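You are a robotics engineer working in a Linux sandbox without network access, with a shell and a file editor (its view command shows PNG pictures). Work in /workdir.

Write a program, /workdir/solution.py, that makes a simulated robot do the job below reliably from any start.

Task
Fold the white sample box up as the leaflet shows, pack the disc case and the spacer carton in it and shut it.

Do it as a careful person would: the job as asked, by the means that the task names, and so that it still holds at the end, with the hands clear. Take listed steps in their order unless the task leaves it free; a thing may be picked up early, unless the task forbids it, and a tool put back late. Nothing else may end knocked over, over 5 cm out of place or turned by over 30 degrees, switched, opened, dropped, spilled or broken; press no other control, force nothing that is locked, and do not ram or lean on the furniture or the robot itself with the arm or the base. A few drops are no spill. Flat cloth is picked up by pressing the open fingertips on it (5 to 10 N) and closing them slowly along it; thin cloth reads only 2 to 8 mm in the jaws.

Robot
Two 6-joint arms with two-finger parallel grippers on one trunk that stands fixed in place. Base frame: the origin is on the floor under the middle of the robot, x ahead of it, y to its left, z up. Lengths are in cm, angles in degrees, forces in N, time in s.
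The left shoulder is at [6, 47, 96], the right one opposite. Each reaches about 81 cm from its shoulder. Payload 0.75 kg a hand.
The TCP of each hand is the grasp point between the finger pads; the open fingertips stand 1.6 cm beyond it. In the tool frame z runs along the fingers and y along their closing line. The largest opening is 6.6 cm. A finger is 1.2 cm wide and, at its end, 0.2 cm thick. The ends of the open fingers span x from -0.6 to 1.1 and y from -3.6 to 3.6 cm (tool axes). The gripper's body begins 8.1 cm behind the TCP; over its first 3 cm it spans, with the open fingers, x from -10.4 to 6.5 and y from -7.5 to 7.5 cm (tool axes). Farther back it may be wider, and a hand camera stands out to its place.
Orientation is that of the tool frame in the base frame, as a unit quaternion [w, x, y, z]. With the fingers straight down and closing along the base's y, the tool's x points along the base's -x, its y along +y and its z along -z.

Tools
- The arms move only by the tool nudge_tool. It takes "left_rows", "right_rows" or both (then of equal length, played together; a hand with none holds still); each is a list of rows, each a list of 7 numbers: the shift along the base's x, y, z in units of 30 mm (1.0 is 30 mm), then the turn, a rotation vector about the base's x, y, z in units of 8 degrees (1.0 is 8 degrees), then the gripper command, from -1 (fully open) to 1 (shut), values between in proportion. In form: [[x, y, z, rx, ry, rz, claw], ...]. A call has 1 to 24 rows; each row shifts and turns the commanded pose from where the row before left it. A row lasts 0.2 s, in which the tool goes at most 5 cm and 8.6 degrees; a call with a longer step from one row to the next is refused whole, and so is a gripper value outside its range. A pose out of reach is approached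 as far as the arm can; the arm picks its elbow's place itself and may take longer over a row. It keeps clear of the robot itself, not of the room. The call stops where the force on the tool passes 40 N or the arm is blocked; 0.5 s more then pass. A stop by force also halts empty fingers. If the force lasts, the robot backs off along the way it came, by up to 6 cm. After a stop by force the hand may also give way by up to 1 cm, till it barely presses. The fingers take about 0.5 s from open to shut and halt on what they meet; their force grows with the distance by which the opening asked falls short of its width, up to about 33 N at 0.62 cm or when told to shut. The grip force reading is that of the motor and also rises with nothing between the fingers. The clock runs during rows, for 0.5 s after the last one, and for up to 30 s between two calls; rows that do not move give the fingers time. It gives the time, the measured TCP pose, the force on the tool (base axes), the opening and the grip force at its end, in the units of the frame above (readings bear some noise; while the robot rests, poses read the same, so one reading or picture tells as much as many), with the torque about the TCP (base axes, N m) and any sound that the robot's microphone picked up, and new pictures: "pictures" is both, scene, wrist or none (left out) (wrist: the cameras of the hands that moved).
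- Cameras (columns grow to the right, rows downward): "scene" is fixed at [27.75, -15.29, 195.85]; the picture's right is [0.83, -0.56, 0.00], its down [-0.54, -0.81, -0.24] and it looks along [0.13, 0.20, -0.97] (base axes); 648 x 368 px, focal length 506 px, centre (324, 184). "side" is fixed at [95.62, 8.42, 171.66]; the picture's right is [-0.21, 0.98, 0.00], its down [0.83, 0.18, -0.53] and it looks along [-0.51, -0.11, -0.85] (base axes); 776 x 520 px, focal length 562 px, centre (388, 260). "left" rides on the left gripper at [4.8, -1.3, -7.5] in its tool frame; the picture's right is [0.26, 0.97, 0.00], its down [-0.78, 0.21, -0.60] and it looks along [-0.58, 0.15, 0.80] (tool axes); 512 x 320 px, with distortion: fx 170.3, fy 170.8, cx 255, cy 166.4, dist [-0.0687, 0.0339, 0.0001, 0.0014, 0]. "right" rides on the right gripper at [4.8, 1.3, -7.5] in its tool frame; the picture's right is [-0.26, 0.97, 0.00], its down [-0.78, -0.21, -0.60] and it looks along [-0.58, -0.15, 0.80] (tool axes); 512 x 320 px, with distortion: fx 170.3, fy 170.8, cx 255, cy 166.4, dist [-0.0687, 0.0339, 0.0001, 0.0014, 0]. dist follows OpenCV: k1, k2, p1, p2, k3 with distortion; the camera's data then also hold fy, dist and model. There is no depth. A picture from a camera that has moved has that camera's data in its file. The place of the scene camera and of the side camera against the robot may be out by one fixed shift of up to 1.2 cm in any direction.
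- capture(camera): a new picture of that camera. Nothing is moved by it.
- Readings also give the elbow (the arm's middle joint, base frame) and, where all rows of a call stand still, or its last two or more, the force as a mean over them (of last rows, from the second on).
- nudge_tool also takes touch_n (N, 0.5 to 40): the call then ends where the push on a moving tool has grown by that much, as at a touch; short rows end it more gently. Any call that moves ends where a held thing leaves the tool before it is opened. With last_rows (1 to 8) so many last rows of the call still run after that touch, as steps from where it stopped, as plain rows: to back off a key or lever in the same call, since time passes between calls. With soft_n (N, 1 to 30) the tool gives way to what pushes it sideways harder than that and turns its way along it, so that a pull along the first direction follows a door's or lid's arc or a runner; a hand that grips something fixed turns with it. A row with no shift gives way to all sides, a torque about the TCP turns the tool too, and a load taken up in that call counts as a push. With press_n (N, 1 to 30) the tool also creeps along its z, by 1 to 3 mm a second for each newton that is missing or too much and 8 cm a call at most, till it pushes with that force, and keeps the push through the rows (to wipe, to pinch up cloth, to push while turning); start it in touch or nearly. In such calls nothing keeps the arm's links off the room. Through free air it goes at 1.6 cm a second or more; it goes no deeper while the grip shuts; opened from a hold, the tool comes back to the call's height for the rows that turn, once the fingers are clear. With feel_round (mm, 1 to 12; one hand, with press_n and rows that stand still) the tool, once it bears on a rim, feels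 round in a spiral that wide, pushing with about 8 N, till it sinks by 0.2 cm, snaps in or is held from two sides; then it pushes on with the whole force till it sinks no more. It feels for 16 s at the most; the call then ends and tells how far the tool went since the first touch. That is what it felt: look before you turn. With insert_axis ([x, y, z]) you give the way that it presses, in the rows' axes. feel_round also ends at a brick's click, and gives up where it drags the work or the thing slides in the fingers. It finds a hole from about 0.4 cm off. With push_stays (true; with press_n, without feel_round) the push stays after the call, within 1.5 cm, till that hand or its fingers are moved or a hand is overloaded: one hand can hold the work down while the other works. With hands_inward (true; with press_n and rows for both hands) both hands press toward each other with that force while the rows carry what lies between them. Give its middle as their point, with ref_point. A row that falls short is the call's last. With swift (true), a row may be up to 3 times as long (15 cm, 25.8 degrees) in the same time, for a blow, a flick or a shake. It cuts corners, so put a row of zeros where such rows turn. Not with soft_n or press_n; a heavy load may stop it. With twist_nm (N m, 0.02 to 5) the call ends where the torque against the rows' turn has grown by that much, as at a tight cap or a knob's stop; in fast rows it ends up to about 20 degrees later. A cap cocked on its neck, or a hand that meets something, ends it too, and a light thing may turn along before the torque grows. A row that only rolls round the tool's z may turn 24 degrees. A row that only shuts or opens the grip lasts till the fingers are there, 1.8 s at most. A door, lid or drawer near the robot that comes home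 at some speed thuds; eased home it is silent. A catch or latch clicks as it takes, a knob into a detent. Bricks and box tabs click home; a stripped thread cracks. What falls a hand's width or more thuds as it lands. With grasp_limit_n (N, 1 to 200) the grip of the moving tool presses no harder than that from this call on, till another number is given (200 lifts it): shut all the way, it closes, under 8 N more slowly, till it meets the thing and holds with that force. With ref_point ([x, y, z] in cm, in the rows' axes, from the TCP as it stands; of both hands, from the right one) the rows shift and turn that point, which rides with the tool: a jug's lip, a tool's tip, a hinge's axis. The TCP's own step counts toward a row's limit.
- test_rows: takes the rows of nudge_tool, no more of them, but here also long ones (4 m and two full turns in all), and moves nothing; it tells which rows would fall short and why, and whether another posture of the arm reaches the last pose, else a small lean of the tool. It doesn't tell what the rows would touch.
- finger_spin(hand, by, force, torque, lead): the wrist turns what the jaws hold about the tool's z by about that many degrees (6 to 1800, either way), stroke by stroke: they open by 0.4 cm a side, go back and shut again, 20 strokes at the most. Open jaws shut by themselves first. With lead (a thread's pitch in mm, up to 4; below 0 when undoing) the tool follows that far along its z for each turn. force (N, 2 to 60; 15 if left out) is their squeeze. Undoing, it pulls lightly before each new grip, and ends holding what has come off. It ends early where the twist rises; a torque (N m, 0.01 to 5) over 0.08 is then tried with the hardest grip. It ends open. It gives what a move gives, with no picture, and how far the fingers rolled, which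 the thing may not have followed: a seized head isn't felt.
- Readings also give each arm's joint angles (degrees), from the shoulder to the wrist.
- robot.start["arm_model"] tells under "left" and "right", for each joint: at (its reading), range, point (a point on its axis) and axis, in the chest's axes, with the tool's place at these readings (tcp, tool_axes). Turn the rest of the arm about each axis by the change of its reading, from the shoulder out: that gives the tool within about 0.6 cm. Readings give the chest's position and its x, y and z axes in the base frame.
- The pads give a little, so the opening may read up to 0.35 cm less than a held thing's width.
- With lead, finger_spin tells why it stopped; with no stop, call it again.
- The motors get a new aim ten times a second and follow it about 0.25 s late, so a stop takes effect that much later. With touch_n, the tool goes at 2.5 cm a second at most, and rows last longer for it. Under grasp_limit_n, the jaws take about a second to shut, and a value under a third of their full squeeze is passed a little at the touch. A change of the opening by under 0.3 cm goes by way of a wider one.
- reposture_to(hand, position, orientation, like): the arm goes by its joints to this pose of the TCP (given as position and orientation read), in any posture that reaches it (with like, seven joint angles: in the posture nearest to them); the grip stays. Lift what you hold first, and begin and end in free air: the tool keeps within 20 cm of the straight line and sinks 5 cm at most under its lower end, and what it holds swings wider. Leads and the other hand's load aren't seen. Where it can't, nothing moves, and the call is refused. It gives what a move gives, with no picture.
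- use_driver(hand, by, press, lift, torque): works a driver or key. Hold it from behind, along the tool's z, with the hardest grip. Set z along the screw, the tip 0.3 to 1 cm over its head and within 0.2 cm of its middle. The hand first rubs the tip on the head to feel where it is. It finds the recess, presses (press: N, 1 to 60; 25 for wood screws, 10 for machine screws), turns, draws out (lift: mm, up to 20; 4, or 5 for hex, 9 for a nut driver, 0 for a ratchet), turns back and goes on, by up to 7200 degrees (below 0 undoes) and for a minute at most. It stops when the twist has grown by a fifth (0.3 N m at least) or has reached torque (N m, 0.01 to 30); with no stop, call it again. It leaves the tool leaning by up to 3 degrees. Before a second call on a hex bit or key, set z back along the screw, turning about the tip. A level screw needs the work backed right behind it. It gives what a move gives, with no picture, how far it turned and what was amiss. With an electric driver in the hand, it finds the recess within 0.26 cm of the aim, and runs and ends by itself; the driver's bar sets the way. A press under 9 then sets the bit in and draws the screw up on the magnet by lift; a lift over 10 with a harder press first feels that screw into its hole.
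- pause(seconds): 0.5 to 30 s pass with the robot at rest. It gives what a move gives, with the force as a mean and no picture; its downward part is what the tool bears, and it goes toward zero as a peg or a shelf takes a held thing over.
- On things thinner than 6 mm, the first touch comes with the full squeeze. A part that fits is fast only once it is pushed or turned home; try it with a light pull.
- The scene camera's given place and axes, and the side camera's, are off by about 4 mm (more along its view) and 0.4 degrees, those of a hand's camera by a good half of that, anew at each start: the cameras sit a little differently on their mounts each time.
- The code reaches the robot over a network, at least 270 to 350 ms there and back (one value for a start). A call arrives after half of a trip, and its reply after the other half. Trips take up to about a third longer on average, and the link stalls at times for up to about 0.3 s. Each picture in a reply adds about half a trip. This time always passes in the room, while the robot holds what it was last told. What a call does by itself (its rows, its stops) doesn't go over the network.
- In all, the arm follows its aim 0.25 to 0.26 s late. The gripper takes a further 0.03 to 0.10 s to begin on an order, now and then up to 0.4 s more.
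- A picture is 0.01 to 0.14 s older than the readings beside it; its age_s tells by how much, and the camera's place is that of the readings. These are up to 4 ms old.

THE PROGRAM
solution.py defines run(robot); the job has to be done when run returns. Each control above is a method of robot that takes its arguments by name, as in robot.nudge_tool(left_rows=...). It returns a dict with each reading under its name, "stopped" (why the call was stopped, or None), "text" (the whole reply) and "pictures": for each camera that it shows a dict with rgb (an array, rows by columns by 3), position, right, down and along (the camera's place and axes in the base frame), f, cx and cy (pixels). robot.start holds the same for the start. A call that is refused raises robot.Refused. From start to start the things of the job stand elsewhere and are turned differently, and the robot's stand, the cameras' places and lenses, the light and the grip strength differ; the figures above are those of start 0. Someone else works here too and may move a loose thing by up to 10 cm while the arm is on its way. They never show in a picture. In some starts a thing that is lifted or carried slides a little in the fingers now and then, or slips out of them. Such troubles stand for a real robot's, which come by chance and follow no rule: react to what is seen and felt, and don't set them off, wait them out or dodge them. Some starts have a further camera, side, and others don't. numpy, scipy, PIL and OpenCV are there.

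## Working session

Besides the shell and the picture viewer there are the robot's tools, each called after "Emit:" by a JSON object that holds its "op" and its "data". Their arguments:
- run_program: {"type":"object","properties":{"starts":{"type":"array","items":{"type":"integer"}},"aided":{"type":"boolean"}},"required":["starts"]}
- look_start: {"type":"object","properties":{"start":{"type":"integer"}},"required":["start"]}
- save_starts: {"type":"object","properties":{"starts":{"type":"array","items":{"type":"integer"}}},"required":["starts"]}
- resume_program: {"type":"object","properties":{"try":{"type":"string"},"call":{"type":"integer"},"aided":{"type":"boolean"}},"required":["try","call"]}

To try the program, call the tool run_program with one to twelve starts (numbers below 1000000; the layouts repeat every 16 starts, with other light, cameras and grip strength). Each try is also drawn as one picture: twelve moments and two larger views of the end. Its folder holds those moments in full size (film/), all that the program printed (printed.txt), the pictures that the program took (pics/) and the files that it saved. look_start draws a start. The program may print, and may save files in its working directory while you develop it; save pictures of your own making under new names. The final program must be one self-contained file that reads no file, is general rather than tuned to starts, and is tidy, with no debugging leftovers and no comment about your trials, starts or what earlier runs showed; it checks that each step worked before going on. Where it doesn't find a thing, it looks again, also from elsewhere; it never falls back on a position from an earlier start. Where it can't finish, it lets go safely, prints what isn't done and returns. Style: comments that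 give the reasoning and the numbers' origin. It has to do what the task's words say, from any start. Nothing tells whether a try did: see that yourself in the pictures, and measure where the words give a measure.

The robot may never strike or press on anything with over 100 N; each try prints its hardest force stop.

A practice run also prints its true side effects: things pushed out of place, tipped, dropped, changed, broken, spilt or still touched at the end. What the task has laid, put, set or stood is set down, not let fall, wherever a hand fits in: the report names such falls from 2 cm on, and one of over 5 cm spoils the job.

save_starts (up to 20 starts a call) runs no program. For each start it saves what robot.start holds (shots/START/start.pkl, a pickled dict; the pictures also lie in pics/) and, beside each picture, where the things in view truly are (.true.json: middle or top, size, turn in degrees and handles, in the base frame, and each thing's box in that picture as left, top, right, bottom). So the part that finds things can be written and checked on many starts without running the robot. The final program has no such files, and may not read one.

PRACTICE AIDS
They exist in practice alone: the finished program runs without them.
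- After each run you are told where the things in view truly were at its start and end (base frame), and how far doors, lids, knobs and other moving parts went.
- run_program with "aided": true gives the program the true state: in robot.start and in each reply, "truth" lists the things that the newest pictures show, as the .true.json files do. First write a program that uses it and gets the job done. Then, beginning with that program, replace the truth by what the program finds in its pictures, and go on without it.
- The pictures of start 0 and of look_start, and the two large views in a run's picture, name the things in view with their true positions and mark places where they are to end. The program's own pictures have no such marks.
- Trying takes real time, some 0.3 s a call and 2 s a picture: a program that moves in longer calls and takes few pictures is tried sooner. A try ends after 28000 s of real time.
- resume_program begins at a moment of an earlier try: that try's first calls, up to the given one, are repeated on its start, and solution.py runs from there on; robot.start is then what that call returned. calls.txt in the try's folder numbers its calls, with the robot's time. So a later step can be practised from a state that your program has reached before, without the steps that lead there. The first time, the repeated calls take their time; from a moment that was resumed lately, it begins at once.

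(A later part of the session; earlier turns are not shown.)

```bash
cd /workdir; wc -l src/*.py; cat src/f_plan.py
```

```text
    63 src/a_base.py
   176 src/b_arm.py
   129 src/c_box.py
   374 src/d_vision.py
   116 src/e_rig.py
   177 src/f_plan.py
   311 src/g_ways.py
   341 src/h_find.py
   449 src/i_fold.py
   292 src/j_pack.py
   118 src/k_job.py
  2546 total

# ---------------------------------------------------------------- planning

def between(a, b):
    """The least clearance between two arms, each given as the centres of its balls. The robot
    itself keeps 1.7 cm more round a forearm, as test_rows tells."""
    radii = RADII + 1.7 * (np.arange(len(RADII)) >= IS_BODY.stop)
    distance = np.linalg.norm(a[..., :, None, :] - b[..., None, :, :], axis=-1)
    return (distance - radii[:, None] - radii).min((-1, -2))


class Solid:
    """A convex obstacle, as the planes (normal, offset) that bound it in its own frame."""

    def __init__(self, planes, centre=np.zeros(3), axes=np.eye(3)):
        planes = np.array(planes, float)
        planes /= np.linalg.norm(planes[:, :3], axis=1)[:, None]
        self.normals = planes[:, :3] @ axes.T
        self.offsets = planes[:, 3] + self.normals @ centre

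    @classmethod
    def block(cls, size, centre, axes=np.eye(3)):
        return cls([(*(s * e), half) for e, half in zip(np.eye(3), vec(*size) / 2) for s in (1, -1)], centre, axes)

    def distance(self, points):
        return (points @ self.normals.T - self.offsets).max(-1)


# The robot's own platform, which carries the arms, and the column under it.
TRUNK = {"platform": Solid.block((60, 140, 8), vec(-10, 0, 88)), "column": Solid.block((22, 22, 84), vec(0, 0, 42))}


class Role:
    """The ways in which one hand could do its part of a step.

    Each way is a cost, its settings, and the poses (place, axes, opening) that it passes in the
    box frame. Ways on which the gripper would meet the table or a standing panel are dropped.
    beside tells for a helping hand which poses of the other hand and of its own may coincide. A
    hand that presses down, on the flat blank or at its last pose, needs the table under it. At
    that pose the arm also keeps off the points in swept, through which the other hand takes the lid.
    """

    def __init__(self, ways, angles, beside=np.s_[::2, -1:], hands=HANDS, presses=False, swept=()):
        self.beside, self.hands, self.swept = beside, hands, swept
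        p, R, gap = (np.array([[pose[i] for pose in poses] for _, _, poses in ways]) for i in range(3))
        balls, walls = hand_balls(p, R, gap), standing(angles)[::2]
        body, radii = balls[:, :, IS_BODY], RADII[IS_BODY]
        keep = np.flatnonzero((body[..., 2] - radii).min((1, 2)) > 0.6)
        keep = [i for i in keep if not len(walls) or (cdist(body[i].reshape(-1, 3), walls).min(1)
                                                      .reshape(-1, len(radii)) > radii + 0.3).all()]
        self.p, self.R, self.balls = p[keep], R[keep], balls[keep]
        self.pressed = self.p[..., 2] < 0.5
        self.pressed[:, -1] |= presses
        self.cost = np.array([ways[i][0] for i in keep], float)
        self.settings = [ways[i][1] for i in keep]


class Planner(Rig):
    """Chooses hands and postures, and takes the hands there without meeting anything."""

    def __init__(self, robot):
        super().__init__(robot)
        self.solids = dict(TRUNK)
        self.table = None       # the part of its top that has been seen, as a Solid

    def clearance(self, balls, radii=RADII, ignore=()):
        return np.min([(solid.distance(balls) - radii).min(-1) for name, solid in self.solids.items() if name not in ignore], 0)

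    def options(self, hand, role, box, least, ignore):
        """The ways that this hand can take with the box at that place: index, cost and balls."""
        arm, (B, c) = self.arms[hand], box
        q, elbow, reach = arm.ik(role.p @ B.T + c, B @ role.R)
        q = q - arm.error
        # The aim of a pressing shoulder leads by 0.05 radians; a straight wrist is singular.
        low, high = np.maximum(arm.limits[:, 0] + 0.12, [-9, -9, -9, -9, 0.3, -9]), arm.limits[:, 1] - [0.12, 0.05, 0.12, 0.12, 0.12, 0.12]
        # What is to spare, in cm.
        spare = np.minimum(reach - 0.7, (np.minimum(q - low, high - q) * [12, 24, 12, 12, 12, 12]).min(-1)).min(-1)
        index = np.flatnonzero((hand in role.hands) & (spare > least) & (np.abs(np.diff(q, axis=1)).max((1, 2), initial=0) < 2))
        balls = arm_balls(role.balls[index] @ B.T + c, elbow[index])
        spare = np.minimum(spare[index], self.clearance(balls, ignore=ignore).min(-1, initial=99) - 0.8)
        over = -self.table.distance(balls[:, :, [0, 3]]).min(-1)
        spare = np.minimum(spare, np.where(role.pressed[index], over, 99).min(-1, initial=99))
        if len(role.swept) and len(index):
            rest = balls[:, -1, IS_BODY.start:]
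            apart = cdist(rest.reshape(-1, 3), role.swept @ B.T + c).min(1).reshape(rest.shape[:2])
            spare = np.minimum(spare, (apart - RADII[IS_BODY.start:]).min(1) - 1)
        cost = role.cost[index] + 3 * np.exp(-spare / 2) + 0.2 * np.abs(q[index, :, 3]).mean(1)
        order = [i for i in np.argsort(cost) if spare[i] > least]
        return index[order], cost[order], balls[order]

    def plan(self, roles, box=None, least=0.0, ignore=()):
        """The cheapest (hand, settings) for each role, or None. One hand takes the first role. The
        other one takes the rest, and keeps still at each one's last pose while the first works."""
        box, found = box or self.tracker.box(), []
        for worker, helper in (HANDS, HANDS[::-1]):
            index, cost, balls = self.options(worker, roles[0], box, least, ignore)
            helps = [self.options(helper, role, box, least, ignore) for role in roles[1:] if len(index)]
            for i in range(min(len(index), 12 if helps else 1) if all(len(h[0]) for h in helps) else 0):
                total, chosen = cost[i], [(worker, roles[0].settings[index[i]])]
                for role, (index2, cost2, balls2) in zip(roles[1:], helps):
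                    apart = between(balls[i, role.beside[0], None], balls2[:60, None, role.beside[1]]).min((1, 2))
                    costs = np.where(apart > 1.5, cost2[:60] + 3 * np.exp(1 - apart / 2), np.inf)
                    total += costs.min()
                    chosen.append((helper, role.settings[index2[costs.argmin()]]))
                if total < np.inf:
                    found.append((total, chosen))
        return min(found, key=lambda f: f[0])[1] if found else None

    def world(self, p=None, R=None, opening=None, load=None):
        """A waypoint given in the box frame, in the base frame."""
        B, c = self.tracker.box()
        return (None if p is None else c + B @ p, None if R is None else B @ R, opening, None if load is None else B @ load)

    def local(self, hand):
        B, c = self.tracker.box()
        p, R = self.arms[hand].pose()
        return (p - c) @ B, B.T @ R

    def go(self, hand, *way, **options):
        self.move(hand, *(self.world(*point) for point in way), **options)

    def room(self, hand, route):
        """Along a route of postures, the clearance from solids, other arm, table and box."""
        arm, other = self.arms[hand], self.arms[HANDS[hand == "left"]]
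        p, R = arm.links(route + arm.error)[:2]
        balls = arm.balls(route)
        points = np.concatenate([balls, p[:, None] + arm.held @ R.transpose(0, 2, 1)], 1)
        radii = np.r_[RADII, np.zeros(len(arm.held))]
        B, c = self.tracker.box()
        walls = cdist(((points - c) @ B).reshape(-1, 3), self.walls).min(1, initial=99).reshape(points.shape[:2])
        return np.array([self.clearance(points, radii), between(balls, other.balls(other.q)) - 1.5,
                         (points[..., 2] - radii).min(1) - TABLE - 1.5, (walls - radii).min(1)])

    def travel(self, hand, p, R, opening=None):
        """Goes to a pose by the joints. Routes by way of two more postures are tried, shortest
        first, for one that passes everything by 2.5 cm, or near its ends by as much as they do."""
        arm = self.arms[hand]
        if arm.load.any():
            self.withdraw(hand)
        goal, _, reach = arm.ik(p, R)
        if reach < 0:
            raise Stopped("a pose is out of the %s arm's reach" % hand)
        first, goal = arm.goal, goal - arm.error
        self.walls = standing(self.tracker.angles())[::2]
        ends = self.room(hand, np.array([first, goal])) - 0.4
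        rng = self.tracker.rng
        lifts = [(0, 0), (0.06, 0), (0.12, 0), (0.25, 0), (0.45, 0.2), (0.7, 0.4), (0.5, 0.7), (1, 0.8)]
        detours = [np.tile(vec(0, -lift, tuck, 0, 0, 0), (2, 1)) for lift, tuck in lifts]
        detours += [size * (vec(0, -0.6, 0.3, 0, 0, 0) + vec(0.4, 0.3, 0.4, 0.3, 0.3, 0) * rng.standard_normal((2, 6)))
                    for size in np.linspace(0.2, 1.2, 250)]
        least = np.inf
        for detour in detours:
            corners = [first, first + detour[0], goal + detour[1], goal]
            route = np.vstack([np.linspace(a, b, int(np.abs(b - a).max() / 0.09) + 2)[1:]
                               for a, b in zip(corners, corners[1:]) if np.abs(b - a).max() > 0] or [goal])
            beyond = np.maximum(arm.limits[:, 0] - route, route - arm.limits[:, 1]).max()
            wanted = np.minimum(*(ends[:, [i]] + 5 * np.abs(route - q).max(1) for i, q in enumerate((first, goal)))).clip(None, 2.5)
            lack = (wanted - self.room(hand, route)).max(1).clip(0).sum() + 50 * max(0, beyond)
            if lack < least:
                least, best = lack, route
            if not lack:
                break
        if least > 3:
            raise Failed("the %s hand finds no free way" % hand)
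        self.lack = least
        # The fingers shut at once, but open only when they are well away from where they were.
        opening = arm.opening if opening is None else opening
        openings = np.where(np.arange(len(best)) < len(best) // 2, min(arm.opening, opening), opening)
        self.play(hand, [arm.lead_to(q, gap, np.zeros(3)) for q, gap in zip(best, openings)] + arm.lead_to_rest())

    def park(self, *hands):
        """High beside its own shoulder, a hand is out of the cameras' and the other hand's way."""
        for hand in hands:
            arm = self.arms[hand]
            p = arm.shoulder + vec(21, -8 * np.sign(arm.shoulder[1]), 9)
            if np.linalg.norm(arm.pose()[0] - p) > 3:
                self.travel(hand, p, DOWN, OPEN)
```

```bash
cd /workdir; cat src/g_ways.py src/c_box.py
```

```text
# ---------------------------------------------------------------- the hands' poses at the box

SIDES = ("left side", "right side")
EARS = tuple(f"{side} {end} ear" for end in ("back", "front") for side in ("left", "right"))
LID_FLAPS = ("tuck", "left wing", "right wing")
FRONT, LID = ("front", "top", "inner"), ("back", "lid")
HOVER = 7.0
LID_UP = 82     # how far the back wall and the lid are raised before packing
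LID_LOW = 26    # the angle to which the lid's weight then draws them back
HELD = 85       # a side is held at this angle while its ear is folded: past 92 the ear scrapes the blank
# For each kind of flap: its depth, where along its hinge it has that depth, and how far inside
# the hinge the planted fingertip stands (for the inner wall: on the narrow top of the wall).
EDGES = {"side": (5.11, np.arange(-7, 7.1, 1.75), 1.05), "inner": (4.94, (0,), 0.4),
         "wing": (4.32, np.arange(20.5, 28.6, 2), 1.2), "tuck": (4.31, np.arange(-6, 6.1, 2), 1.2)}


def edge_of(flap):
    return EDGES[flap.split()[-1]]


def straddle(flap, settings, inset, tilt, gap, lift=0.0):
    """The pose with one fingertip planted inset inside a flap's hinge, and the other one a gap
    away toward the flap, raised by the angle tilt."""
    along, lean, flip = settings
    _, hinge, out, _ = PANELS[flap]
    axis = cross(out, EZ)
    planted = hinge * (1 - np.abs(axis)) + along * np.abs(axis) - inset * out + (CARD / 2 + lift) * EZ
    R = rot(axis, tilt) @ rot(out, lean) @ frame(-EZ, flip * out)
    corner = 0.48 * R[:, 0] * -np.sign(R[2, 0]) if lean else 0      # a leaning tip stands on its corner
    return planted + flip * R[:, 1] * gap / 2 - corner, R, gap


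def straddle_role(flap, angles):
    _, spots, inset = edge_of(flap)
    stations = (inset, 0, OPEN, HOVER), (inset, 0, OPEN), (inset, 20, 6), (inset, 40, 5), (5.5, 0, OPEN), (5.5, 42, 4), (4, 42, 3)
    return Role([(0.1 * abs(along - np.mean(spots)) + 0.025 * lean ** 2, s, [straddle(flap, s, *at) for at in stations])
                 for along in spots for lean in (0, -8, 8, -15, 15) for flip in (1, -1) for s in [(along, lean, flip)]], angles)


def pinch_pose(settings, angles, lift=0.0):
    """The fingers on both faces of an upright flap, 2.2 cm down from its edge."""
    flap, along, lean, flip = settings
    (depth, _, _), (_, hinge, out, _), (M, t) = edge_of(flap), PANELS[flap], fold(angles)[flap]
    axis = np.abs(cross(out, EZ))
    p = M @ (hinge * (1 - axis) + along * axis + (depth - 2.2) * out) + t
    return p + lift * EZ, M @ rot(EZ, lean) @ frame(-out, flip * EZ)


def pinch_role(flaps, angles, held=False):
    """Pinches near the box's middle come first. The tips keep 3 cm off the ends of a flap, and on
    a side so do the leaning fingers where they cross its edge, lest they push an ear open. A side
    that is to be held leans inward by some 5 degrees until then."""
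    ways = []
    for flap in flaps:
        middle, far = np.mean(edge_of(flap)[1]), 5.4 if flap in SIDES else 9
        stations = (({flap: 95}, 5), ({flap: 95}, 0), ({flap: HELD}, 0)) if held else ((angles, 5), (angles, 0))
        for lean in (0, -15, 15, -30, 30, -42, 42):
            slant = 2.2 * np.tan(np.radians(lean)) * PANELS[flap][2][0]
            for off in vec(-2.5, 0, 2.5) if "wing" in flap else vec(-5, -2.5, 0, 2.5, 5):
                for s in [(flap, middle + np.clip(off + slant, -far, far) - slant, lean, flip) for flip in (1, -1)]:
                    poses = [(*pinch_pose(s, *at), 3) for at in stations]
                    ways.append((abs(lean) / 20 + np.linalg.norm(poses[1][0]) / 8, s, poses))
    return Role(ways, angles, presses=held)


def hold_role(spots, gap, angles, swept=(), height=0.0):
    """Both fingertips pressed on the blank, or on what lies on it, at one of the spots (x, y, cost)."""
    ways = []
    for x, y, cost in spots:
        for yaw in range(0, 360, 30):
            for lean in (0, -18, 18, -33, 33):
                R = rot(EZ, yaw) @ rot(EY, lean) @ DOWN
                p = vec(x, y, CARD + height + 0.48 * abs(R[2, 0]))
                fingers = hand_balls(p, R, gap)[:len(FINGERS)]
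                if (cdist(fingers, standing(angles)).min(1, initial=9) > FINGERS[:, 3] + 0.5).all():
                    ways.append((cost + abs(lean) / 30, (p, R, gap), [(p + HOVER * EZ, R, gap), (p, R, gap)]))
    return Role(ways, angles, presses=True, swept=swept)


def against(point, normal, R, top):
    """The pose in which the shut fingers, tips near point, just touch a panel through that point
    from the side that its normal points to. The panel ends at the height top."""
    corners = np.array([(x, y, 0) for x in (-0.48, 0.48) for y in (-0.24, 0.24)]) @ R.T
    flanks = np.array([(x, y, -1) for x in (-0.35, 0.22) for y in (-0.39, 0.39)]) @ R.T
    rims = corners + flanks * ((top - point[2] - corners[:, 2]) / flanks[:, 2]).clip(0)[:, None]
    return point - normal * (np.vstack([corners, rims]) @ normal).min(), R, 0.0


def ear_pose(ear, R, side, angle, lift=0.0):
    """The shut fingers on the outer face of an ear that is folded by angle."""
    M, t = fold({PANELS[ear][0]: side, ear: angle})[ear]
    _, hinge, out, _ = PANELS[ear]
    point, top = (M @ vec(np.sign(hinge[0]) * x, hinge[1] + 3.7 * out[1], 0) + t for x in (12.5, 14.07))
    p, R, gap = against(point, -M[:, 2], R, top[2])
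    return p + lift * EZ, R, gap


def ear_role(ear, angles):
    ways = []
    for lean, toward in [(0, 0)] + [(lean, toward) for lean in (15, 28, 38) for toward in range(0, 360, 45)]:
        for yaw in range(0, 360, 60):
            R = rot(rot(EZ, toward) @ EX, lean) @ rot(EZ, yaw) @ DOWN
            stations = (-60, 4), (-60, 0), (0, 0), (45, 0), (90, 0), (150, 0), (70, 4)
            ways.append((lean / 12, R, [ear_pose(ear, R, HELD, *at) for at in stations]))
    return Role(ways, angles)


def front_pose(settings, u, z, tilt, gap):
    """The outer fingertip u in front of the front wall's hinge at the height z, with the hand
    leaning outward by tilt, so that the inner fingertip is the higher one."""
    along, lean, flip = settings
    R = rot(EX, tilt) @ rot(EY, lean) @ frame(-EZ, flip * EY)
    return vec(along, -9.15 - u, z + 0.48 * abs(R[2, 0])) + flip * R[:, 1] * gap / 2, R, gap


def spoke(radius, angle, side=0.0):
    """A point (u, z) on the front wall's outer face, or side farther out, when it stands at angle."""
    c, s = np.cos(np.radians(angle)), np.sin(np.radians(angle))
    return radius * vec(c, s) + (CARD / 2 + side) * vec(s, -c) + vec(0, CARD / 2)


def front_pinch(settings, angle, lift=0.0):
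    """The shut fingers on the standing inner wall, which is a handle on the front wall."""
    tilt = np.radians(0.75 * angle)
    u, z = spoke(5.78, angle, -CARD / 2) + 2.7 * vec(-np.sin(tilt), np.cos(tilt))
    return front_pose(settings, u, z + lift, -np.degrees(tilt), 0)


def front_lift(settings, angle):
    """The outer finger as a ramp under the front wall. Its face stands at 63 degrees, so up to
    that angle it carries the wall's end, and from there on the fingertip does."""
    u, z = spoke(4.2, angle) if angle > 63 else spoke(5.9, angle) - np.interp(angle, (10, 45), (0.6, 1.7)) * vec(0.45, 0.89)
    return front_pose(settings, u, max(z, 0.35), 32, OPEN)


def front_roll(settings, angle):
    """The outer fingertip on the front wall, and the inner one on the inner wall when that has
    been rolled over by angle (180: home). The two hinges act like one between them. The front
    wall is kept short of upright at first, lest it get between sides that still lean outward."""
    front, lever = np.interp(angle, (130, 165), (84, 90)), np.interp(angle, (110, 150), (3.4, 4.0))
    c, s = np.cos(np.radians(angle)), np.sin(np.radians(angle))
    inner = spoke(5.55, front, -np.interp(angle, (140, 180), (0.35, 0.84))) + lever * vec(-s, c) + CARD / 2 * vec(c, s)
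    tilt = np.interp(angle, (75, 85, 110, 130), (32, 27, 14, 0))
    u, z = spoke(inner[1] + (inner[0] - 0.5) * np.tan(np.radians(tilt)), front)
    gap = (u - inner[0]) / np.cos(np.radians(tilt))
    return front_pose(settings, u, inner[1] - gap * np.sin(np.radians(tilt)), tilt, gap)


def front_settings():
    """Only in the middle can the inner finger pass between the ears."""
    return [(abs(lean) / 8, (0, lean, flip)) for lean in (0, -10, 10, -20, 20) for flip in (1, -1)]


def raise_role(angles):
    return Role([(cost, s, [front_pinch(s, 0, 5), front_pinch(s, 0), front_pinch(s, 20), front_pinch(s, 42)])
                 for cost, s in front_settings()], angles)


def front_role(angles):
    return Role([(cost, s, [front_pose(s, 7, HOVER, 32, OPEN), front_pose(s, 7, 0.4, 32, OPEN), front_lift(s, 45), front_lift(s, 90),
                            front_roll(s, 120), front_roll(s, 180), front_pose(s, 1, HOVER, 0, 3)]) for cost, s in front_settings()], angles)


def latch_role(angles):
    """The shut fingers on the top of the rolled wall, with their flat ends across it."""
    ways = []
    for x in (-7, -5.5, 5.5, 7):
        for lean in (0, 15, 28, 40):
            for across in (0, -15, 15, -28):
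                for flip in (1, -1):
                    R = rot(EX, across) @ rot(EY, lean * np.sign(x)) @ frame(-EZ, flip * EX)
                    p = vec(x, -8.7, 5.39 + 0.24 * abs(R[2, 1]) + 0.3 * abs(R[2, 0]))
                    ways.append((lean / 25 + abs(across) / 15, (p, R), [(p + 4 * EZ, R, 0), (p, R, 0)]))
    return Role(ways, angles, np.s_[-2:-1, :], presses=True)


def lid_angles(total):
    """Lifted by its far end, the lid bends mostly at the foot of the back wall."""
    return {"back": 0.85 * total, "lid": 0.15 * total}


def lid_sweep(angles, states):
    """Points of the lid and its flaps in these states of back wall and lid."""
    points = np.vstack([standing({**angles, "back": back, "lid": lid})[::2] for back, lid in states])
    return points[points[:, 2] > 7]


def lid_pinch(settings, total, lift=0.0):
    """The fingers on a wing of the lid when that has risen by total. The hand follows only part
    of the turn; the wing swivels between the pads."""
    wing, first, last, flip = settings
    M, t = fold({**lid_angles(total), wing: 90})[wing]
    R = rot(EX, first + (last - first) * total / LID_UP) @ frame(-EZ, flip * EX)
    return M @ vec(10.9 * PANELS[wing][2][0], 24.5, CARD / 2) + t + lift * M[:, 0] * PANELS[wing][2][0], R


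def lift_role(angles):
    return Role([(abs(first) / 30 + abs(last - 25) / 20, s, [(*lid_pinch(s, *at), 3) for at in ((0, 5), (0, 0), (40, 0), (45, 4), (LID_UP, 0))])
                 for wing in LID_FLAPS[1:] for first in (0, -15, 15) for last in (15, 25, 35) for flip in (1, -1)
                 for s in [(wing, first, last, flip)]], angles)


def lid_touch(settings, back, lid, along, off=0.0):
    """The shut fingertips on the lid's outer face, so far along from its hinge, or so far off it."""
    x, R = settings
    M, t = fold({"back": back, "lid": lid})["lid"]
    return M @ vec(x, 14.27 + along, -off - np.abs(M[:, 2] @ R) @ (0.48, 0.24, 0)) + t, R, 0.0


def lid_push(settings, total, off=0.0, lift=0.0):
    """The shut fingers behind the lid when that has turned by total, or so far off and above.

    While the lid overhangs, their flank pushes its end. Then their tips slide down to 6 cm from
    its hinge, which brings the back wall upright before the wings enter, and out again."""
    if total >= 88:
        return lid_touch(settings, min(total, 90), max(total - 90, 0), np.interp(total, (90, 104, 114, 128, 143), (14, 9, 6.2, 6.2, 9.5)))
    (x, R), (M, t) = settings, fold({"back": total})["lid"]
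    end = M @ vec(x, 31.6, 0) + t
    return against(end - 3 * EZ, EY, R, end[2])[0] + vec(0, off, lift), R, 0.0


def shut_role(angles, bent):
    """A lid whose hinge has been bent before is pushed at its foot, for which the hand has to lean more."""
    ways = []
    for x in (0, -4):
        for lean in (38, 45) if bent else (22, 32):
            for side in (0, -15):
                for yaw in (0, 90, 180, 270):
                    s = x, rot(EX, -lean) @ rot(EY, side) @ rot(EZ, -yaw) @ DOWN
                    poses = [lid_push(s, *at) for at in ((LID_LOW, 2, 8), (LID_LOW, 2), (60,), (90,), (130,), (150,), (175,))]
                    poses[4:4] = [lid_touch(s, 52, 48, 2)] * bent
                    ways.append((abs(x) / 8 + abs(side) / 15 + bent * lean / 20, s, poses))
    return Role(ways, angles, np.s_[:, -1:])


def view_role():
    """The hand's camera looks at the box from beside it, from higher up than the lid can stand."""
    ways = []
    for around in range(-210, 31, 30):
        for z in (20, 24):
            for yaw in (0, -25, 25):
                pose = vec(0, 8, z) + 18 * rot(EZ, around) @ EX, rot(EZ, around + 180 + yaw) @ DOWN
                ways.append((2 * abs(np.sin(np.radians(around))) + z / 8 + abs(yaw) / 25, pose, [(*pose, OPEN)]))
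    return Role(ways, {})


def steady_role(angles):
    """The shut fingers on top of the front wall, with the gripper outside the lid's sweep."""
    ways = []
    for x in (0, -4, 4):
        for lean in (15, 25, 35):
            for side in (0, -15):
                for yaw in (90, 270):
                    R = rot(EX, lean) @ rot(EY, side) @ rot(EZ, yaw) @ DOWN
                    p = vec(x, -8.9, 5.39 + np.abs(R[2, :2]) @ (0.48, 0.24)) + 0.3 * np.sign(R[1, 0]) * R[:, 0] * [1, 1, 0]
                    ways.append((abs(x) / 8 + abs(side) / 15 + lean / 40, (p, R, 0.0), [(p + HOVER * EZ, R, 0), (p, R, 0)]))
    return Role(ways, angles, presses=True, swept=lid_sweep(angles, [(90, lid) for lid in range(-30, 60, 8)]))


def grasp_pose(settings, lift=0.0):
    """The fingers across a block that lies along x, so far off its middle toward the hand. The hand
    leans about the closing line and rolls only a little, since both pads have to reach down the
    block's sides."""
    (lean, off, roll), spin = settings
    R = rot(EZ, spin) @ rot(EX, roll) @ DOWN @ rot(EY, lean)
    return rot(EZ, spin) @ vec(off * np.sign(lean), 0, 0.75 + np.abs(R[2, :2]) @ (0.48, 1.2) + lift), R


def grasp_role(grips, angles, spot=np.zeros(3), lift=4.0, hands=HANDS):
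    return Role([(abs(grip[0]) / 15 + grip[1] / 2 + abs(grip[2]) / 6, s,
                  [(spot + p, R, OPEN) for p, R in (grasp_pose(s, lift), grasp_pose(s))])
                 for grip in grips for spin in (0, 180) for s in [(grip, spin)]], angles, hands=hands)


def rake_role(size, out):
    """The shut fingers pressed behind the face of a block that looks toward out, and drawn back by
    4.5 cm. If they reach only its top, the block follows about half of that."""
    ways = []
    for lean, toward in [(0, 0)] + [(lean, toward) for lean in (25, 38, 46) for toward in range(0, 360, 15)]:
        for yaw in (90, 270):
            R = rot(EZ, toward) @ rot(EX, lean) @ rot(EZ, yaw) @ DOWN
            edge = (out / 2 + EZ) * size
            for cost, p in ((0, against(edge - 0.5 * EZ, out, R, size[2])[0]), (5, edge - 0.9 * out + 0.48 * abs(R[2, 0]) * EZ)):
                ways.append((cost + lean / 20, (p, R, out), [(p + shift, R, 0.0) for shift in (3 * EZ, 0, -4.5 * out)]))
    return Role(ways, {})


def make_roles():
    """For each step, what it asks of one hand or of two."""
    angles, roles = dict.fromkeys(SIDES, 90), {}
    for side in SIDES:
        roles[side] = [straddle_role(side, {**angles, side: 0})]
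    for ear in EARS:
        roles[ear] = [ear_role(ear, angles), pinch_role([PANELS[ear][0]], angles, True)]
        angles[ear] = 85
    roles["inner"] = [straddle_role("inner", angles)]
    on_floor = hold_role([(x, y, abs(y - 3.5)) for x in (-2, 0, 2) for y in (2.5, 4, 5.5)], 2.0, angles)
    roles["raise"] = [raise_role(angles), on_floor]
    roles["front"] = [front_role(angles), on_floor, latch_role(angles)]
    angles.update(front=90, top=90, inner=90)
    for flap in LID_FLAPS:
        roles[flap] = [straddle_role(flap, angles)]
        angles[flap] = 95
    swept = lid_sweep(angles, [lid_angles(total).values() for total in (40, 60, LID_UP)])
    roles["back"] = [lift_role(angles), hold_role([(x, y, abs(y + 2) / 3) for x in (-3, 0, 3) for y in (-4, -2, 0)], 2.0, angles, swept)]
    roles["back, packed"] = [roles["back"][0], hold_role([(x, -3, 0) for x in (-3, 0, 3)], 2.0, angles, swept, 2.2)]
    roles["lid"] = [shut_role(angles, False), steady_role(angles)]
    roles["lid, bent"] = [shut_role(angles, True), roles["lid"][1]]
    roles["view"] = [view_role()]
    return roles

# ---------------------------------------------------------------- the box

CARD = 0.3      # thickness of the board; every hinge lies in its middle
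TABLE = 74.0


def make_panels():
    """The blank lying flat: name -> (parent, point on the hinge, outward direction, outline).

    The box frame has its origin on the table under the floor's middle, y toward the lid and x
    toward the right side. The sizes were measured in close pictures of the blank.
    """
    def both(half):
        return half + [(-x, y) for x, y in half[::-1]]

    panels = {
        "floor": (None, (0, 0), (0, 0), both([(9.15, -9.15), (9.15, 9.15)])),
        "front": ("floor", (0, -9.15), (0, -1), both([(9.25, -14.24), (9.25, -9.15)])),
        "top": ("front", (0, -14.24), (0, -1), both([(8.89, -14.93), (8.89, -14.24)])),
        "inner": ("top", (0, -14.93), (0, -1), both([(3.2, -19.87), (3.2, -20.16), (6.85, -20.16), (6.85, -19.87),
                                                     (8.61, -19.87), (8.89, -14.93)])),
        "back": ("floor", (0, 9.15), (0, 1), both([(9.2, 9.15), (9.2, 14.27)])),
        "lid": ("back", (0, 14.27), (0, 1), both([(8.68, 14.27), (8.68, 31.52)])),
        "tuck": ("lid", (0, 31.52), (0, 1), both([(8.24, 31.52), (7.05, 35.83)])),
    }
    for name, s in (("right", 1), ("left", -1)):
        def mirrored(outline, t=1):
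            return [(s * x, t * y) for x, y in outline][::s * t]

        panels[name + " side"] = ("floor", (s * 9.15, 0), (s, 0),
                                  mirrored([(9.15, -8.8), (14.26, -8.8), (14.26, 8.8), (9.15, 8.8)]))
        for end, t, tip in (("front", -1, 14.83), ("back", 1, 14.67)):
            panels[f"{name} {end} ear"] = (name + " side", (s * 11.7, t * 8.8), (0, t), mirrored(
                [(9.5, 8.8), (14.07, 8.8), (14.07, tip - 2), (13.07, tip), (9.5, tip)], t))
        panels[name + " wing"] = ("lid", (s * 8.68, 23), (s, 0), mirrored(
            [(8.68, 14.8), (9.94, 15.22), (11.12, 16.33), (12.07, 17.75), (13.0, 19.59), (13.0, 29.21), (8.68, 30.93)]))
    return {name: (parent, vec(*hinge, CARD / 2), vec(*out, 0), np.array(outline, float))
            for name, (parent, hinge, out, outline) in panels.items()}


PANELS = make_panels()
NAMES = list(PANELS)
HINGES = NAMES[1:]


def fold(angles):
    """For each panel, the rotation and shift from flat coordinates to the box frame."""
    placed = {"floor": (np.eye(3), np.zeros(3))}
    for name in HINGES:
        parent, hinge, out, _ = PANELS[name]
        R0, t0 = placed[parent]
        R = R0 @ rot(cross(out, EZ), angles.get(name, 0))
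        placed[name] = R, R0 @ hinge + t0 - R @ hinge
    return placed


def chain(name):
    """The hinges between a panel and the floor."""
    return [] if name == "floor" else [name] + chain(PANELS[name][0])


def make_marks(spacing=0.45):
    """Points along what a picture shows of the box: cut edges, folds, and dark lines on the inner
    face. Each has its panel, its hinge (0: none), its sort, its place on the flat blank and its
    normal. A hinge shows as a line while it lies flat and as a fold when it is bent."""
    lines = []
    for name, (parent, _, _, outline) in PANELS.items():
        joints = [(n, *PANELS[n][1:3]) for n in HINGES if n == name or PANELS[n][0] == name]
        for a, b in zip(outline, np.roll(outline, -1, 0)):
            hinges = [n for n, at, way in joints if max(abs((e - at[:2]) @ way[:2]) for e in (a, b)) < 0.02]
            if not hinges:
                lines.append((name, "floor", CUT, a, b))
            else:
                sorts = [FOLD] + [LINE] * (hinges[0] == name and name not in ("top", "inner"))
                lines += [(name, hinges[0], sort, a + 0.05 * (b - a), b + 0.05 * (a - b)) for sort in sorts]
    lines += [("floor", "floor", LINE, vec(s * 3.4, -8.5), vec(s * 6.7, -8.5)) for s in (1, -1)]     # the slots
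    rows = []
    for name, hinge, sort, a, b in lines:
        length = np.linalg.norm(b - a)
        n, normal = int(length / spacing / (2 if hinge in HINGES else 1)) * (length > 1.2), (b - a)[::-1] * [1, -1] / length
        rows += [(NAMES.index(name), NAMES.index(hinge), sort, *(a + (b - a) * (k + 0.5) / n + 0.1 * (sort == FOLD) * normal),
                  CARD / 2, *normal, 0) for k in range(n)]
    rows = np.array(rows)
    return *rows[:, :3].astype(int).T, rows[:, 3:6], rows[:, 6:]


CUT, FOLD, LINE = range(3)
MARK_PANEL, MARK_HINGE, MARK_SORT, MARK_POINT, MARK_NORMAL = make_marks()


def marks(placed):
    """Where the marks are when the panels are so placed, and the axes of each mark's panel."""
    R, t = (np.array([placed[name][i] for name in NAMES])[MARK_PANEL] for i in (0, 1))
    return np.einsum("nij,nj->ni", R, MARK_POINT) + t, R


def standing(angles):
    """Points on the edges that stand clear of the table and all over the lid, in the box frame."""
    placed = fold(angles)
    R, t = placed["lid"]
    points = np.vstack([marks(placed)[0], np.mgrid[-7:8:2, 16:31:2, 0:1].reshape(3, -1).T @ R.T + t])
    return points[points[:, 2] > 1]


def inside(outline, xy):
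    """Which of the points lie in the polygon."""
    a, b = outline, np.roll(outline, -1, 0)
    x, y = xy[:, :1], xy[:, 1:2]
    spans = (a[:, 1] > y) != (b[:, 1] > y)
    at = a[:, 0] + (y - a[:, 1]) * (b[:, 0] - a[:, 0]) / (b[:, 1] - a[:, 1] + 1e-12)
    return (spans & (x < at)).sum(1) % 2 == 1


def first_hit(placed, eye, points):
    """For rays from eye through points: the nearest panel met (-1: none) and how far along."""
    hit, reach = np.full(len(points), -1), np.full(len(points), np.inf)
    for index, name in enumerate(NAMES):
        R, t = placed[name]
        e, d = (eye - t) @ R, (points - eye) @ R
        outline = PANELS[name][3]
        for face in (0, CARD):
            s = (face - e[2]) / (d[:, 2] + 1e-12)
            xy = e[:2] + s[:, None] * d[:, :2]
            near = np.flatnonzero((s > 0) & (s < reach) & (xy > outline.min(0)).all(1) & (xy < outline.max(0)).all(1))
            near = near[inside(outline, xy[near])]
            hit[near], reach[near] = index, s[near]
    return hit, reach
```

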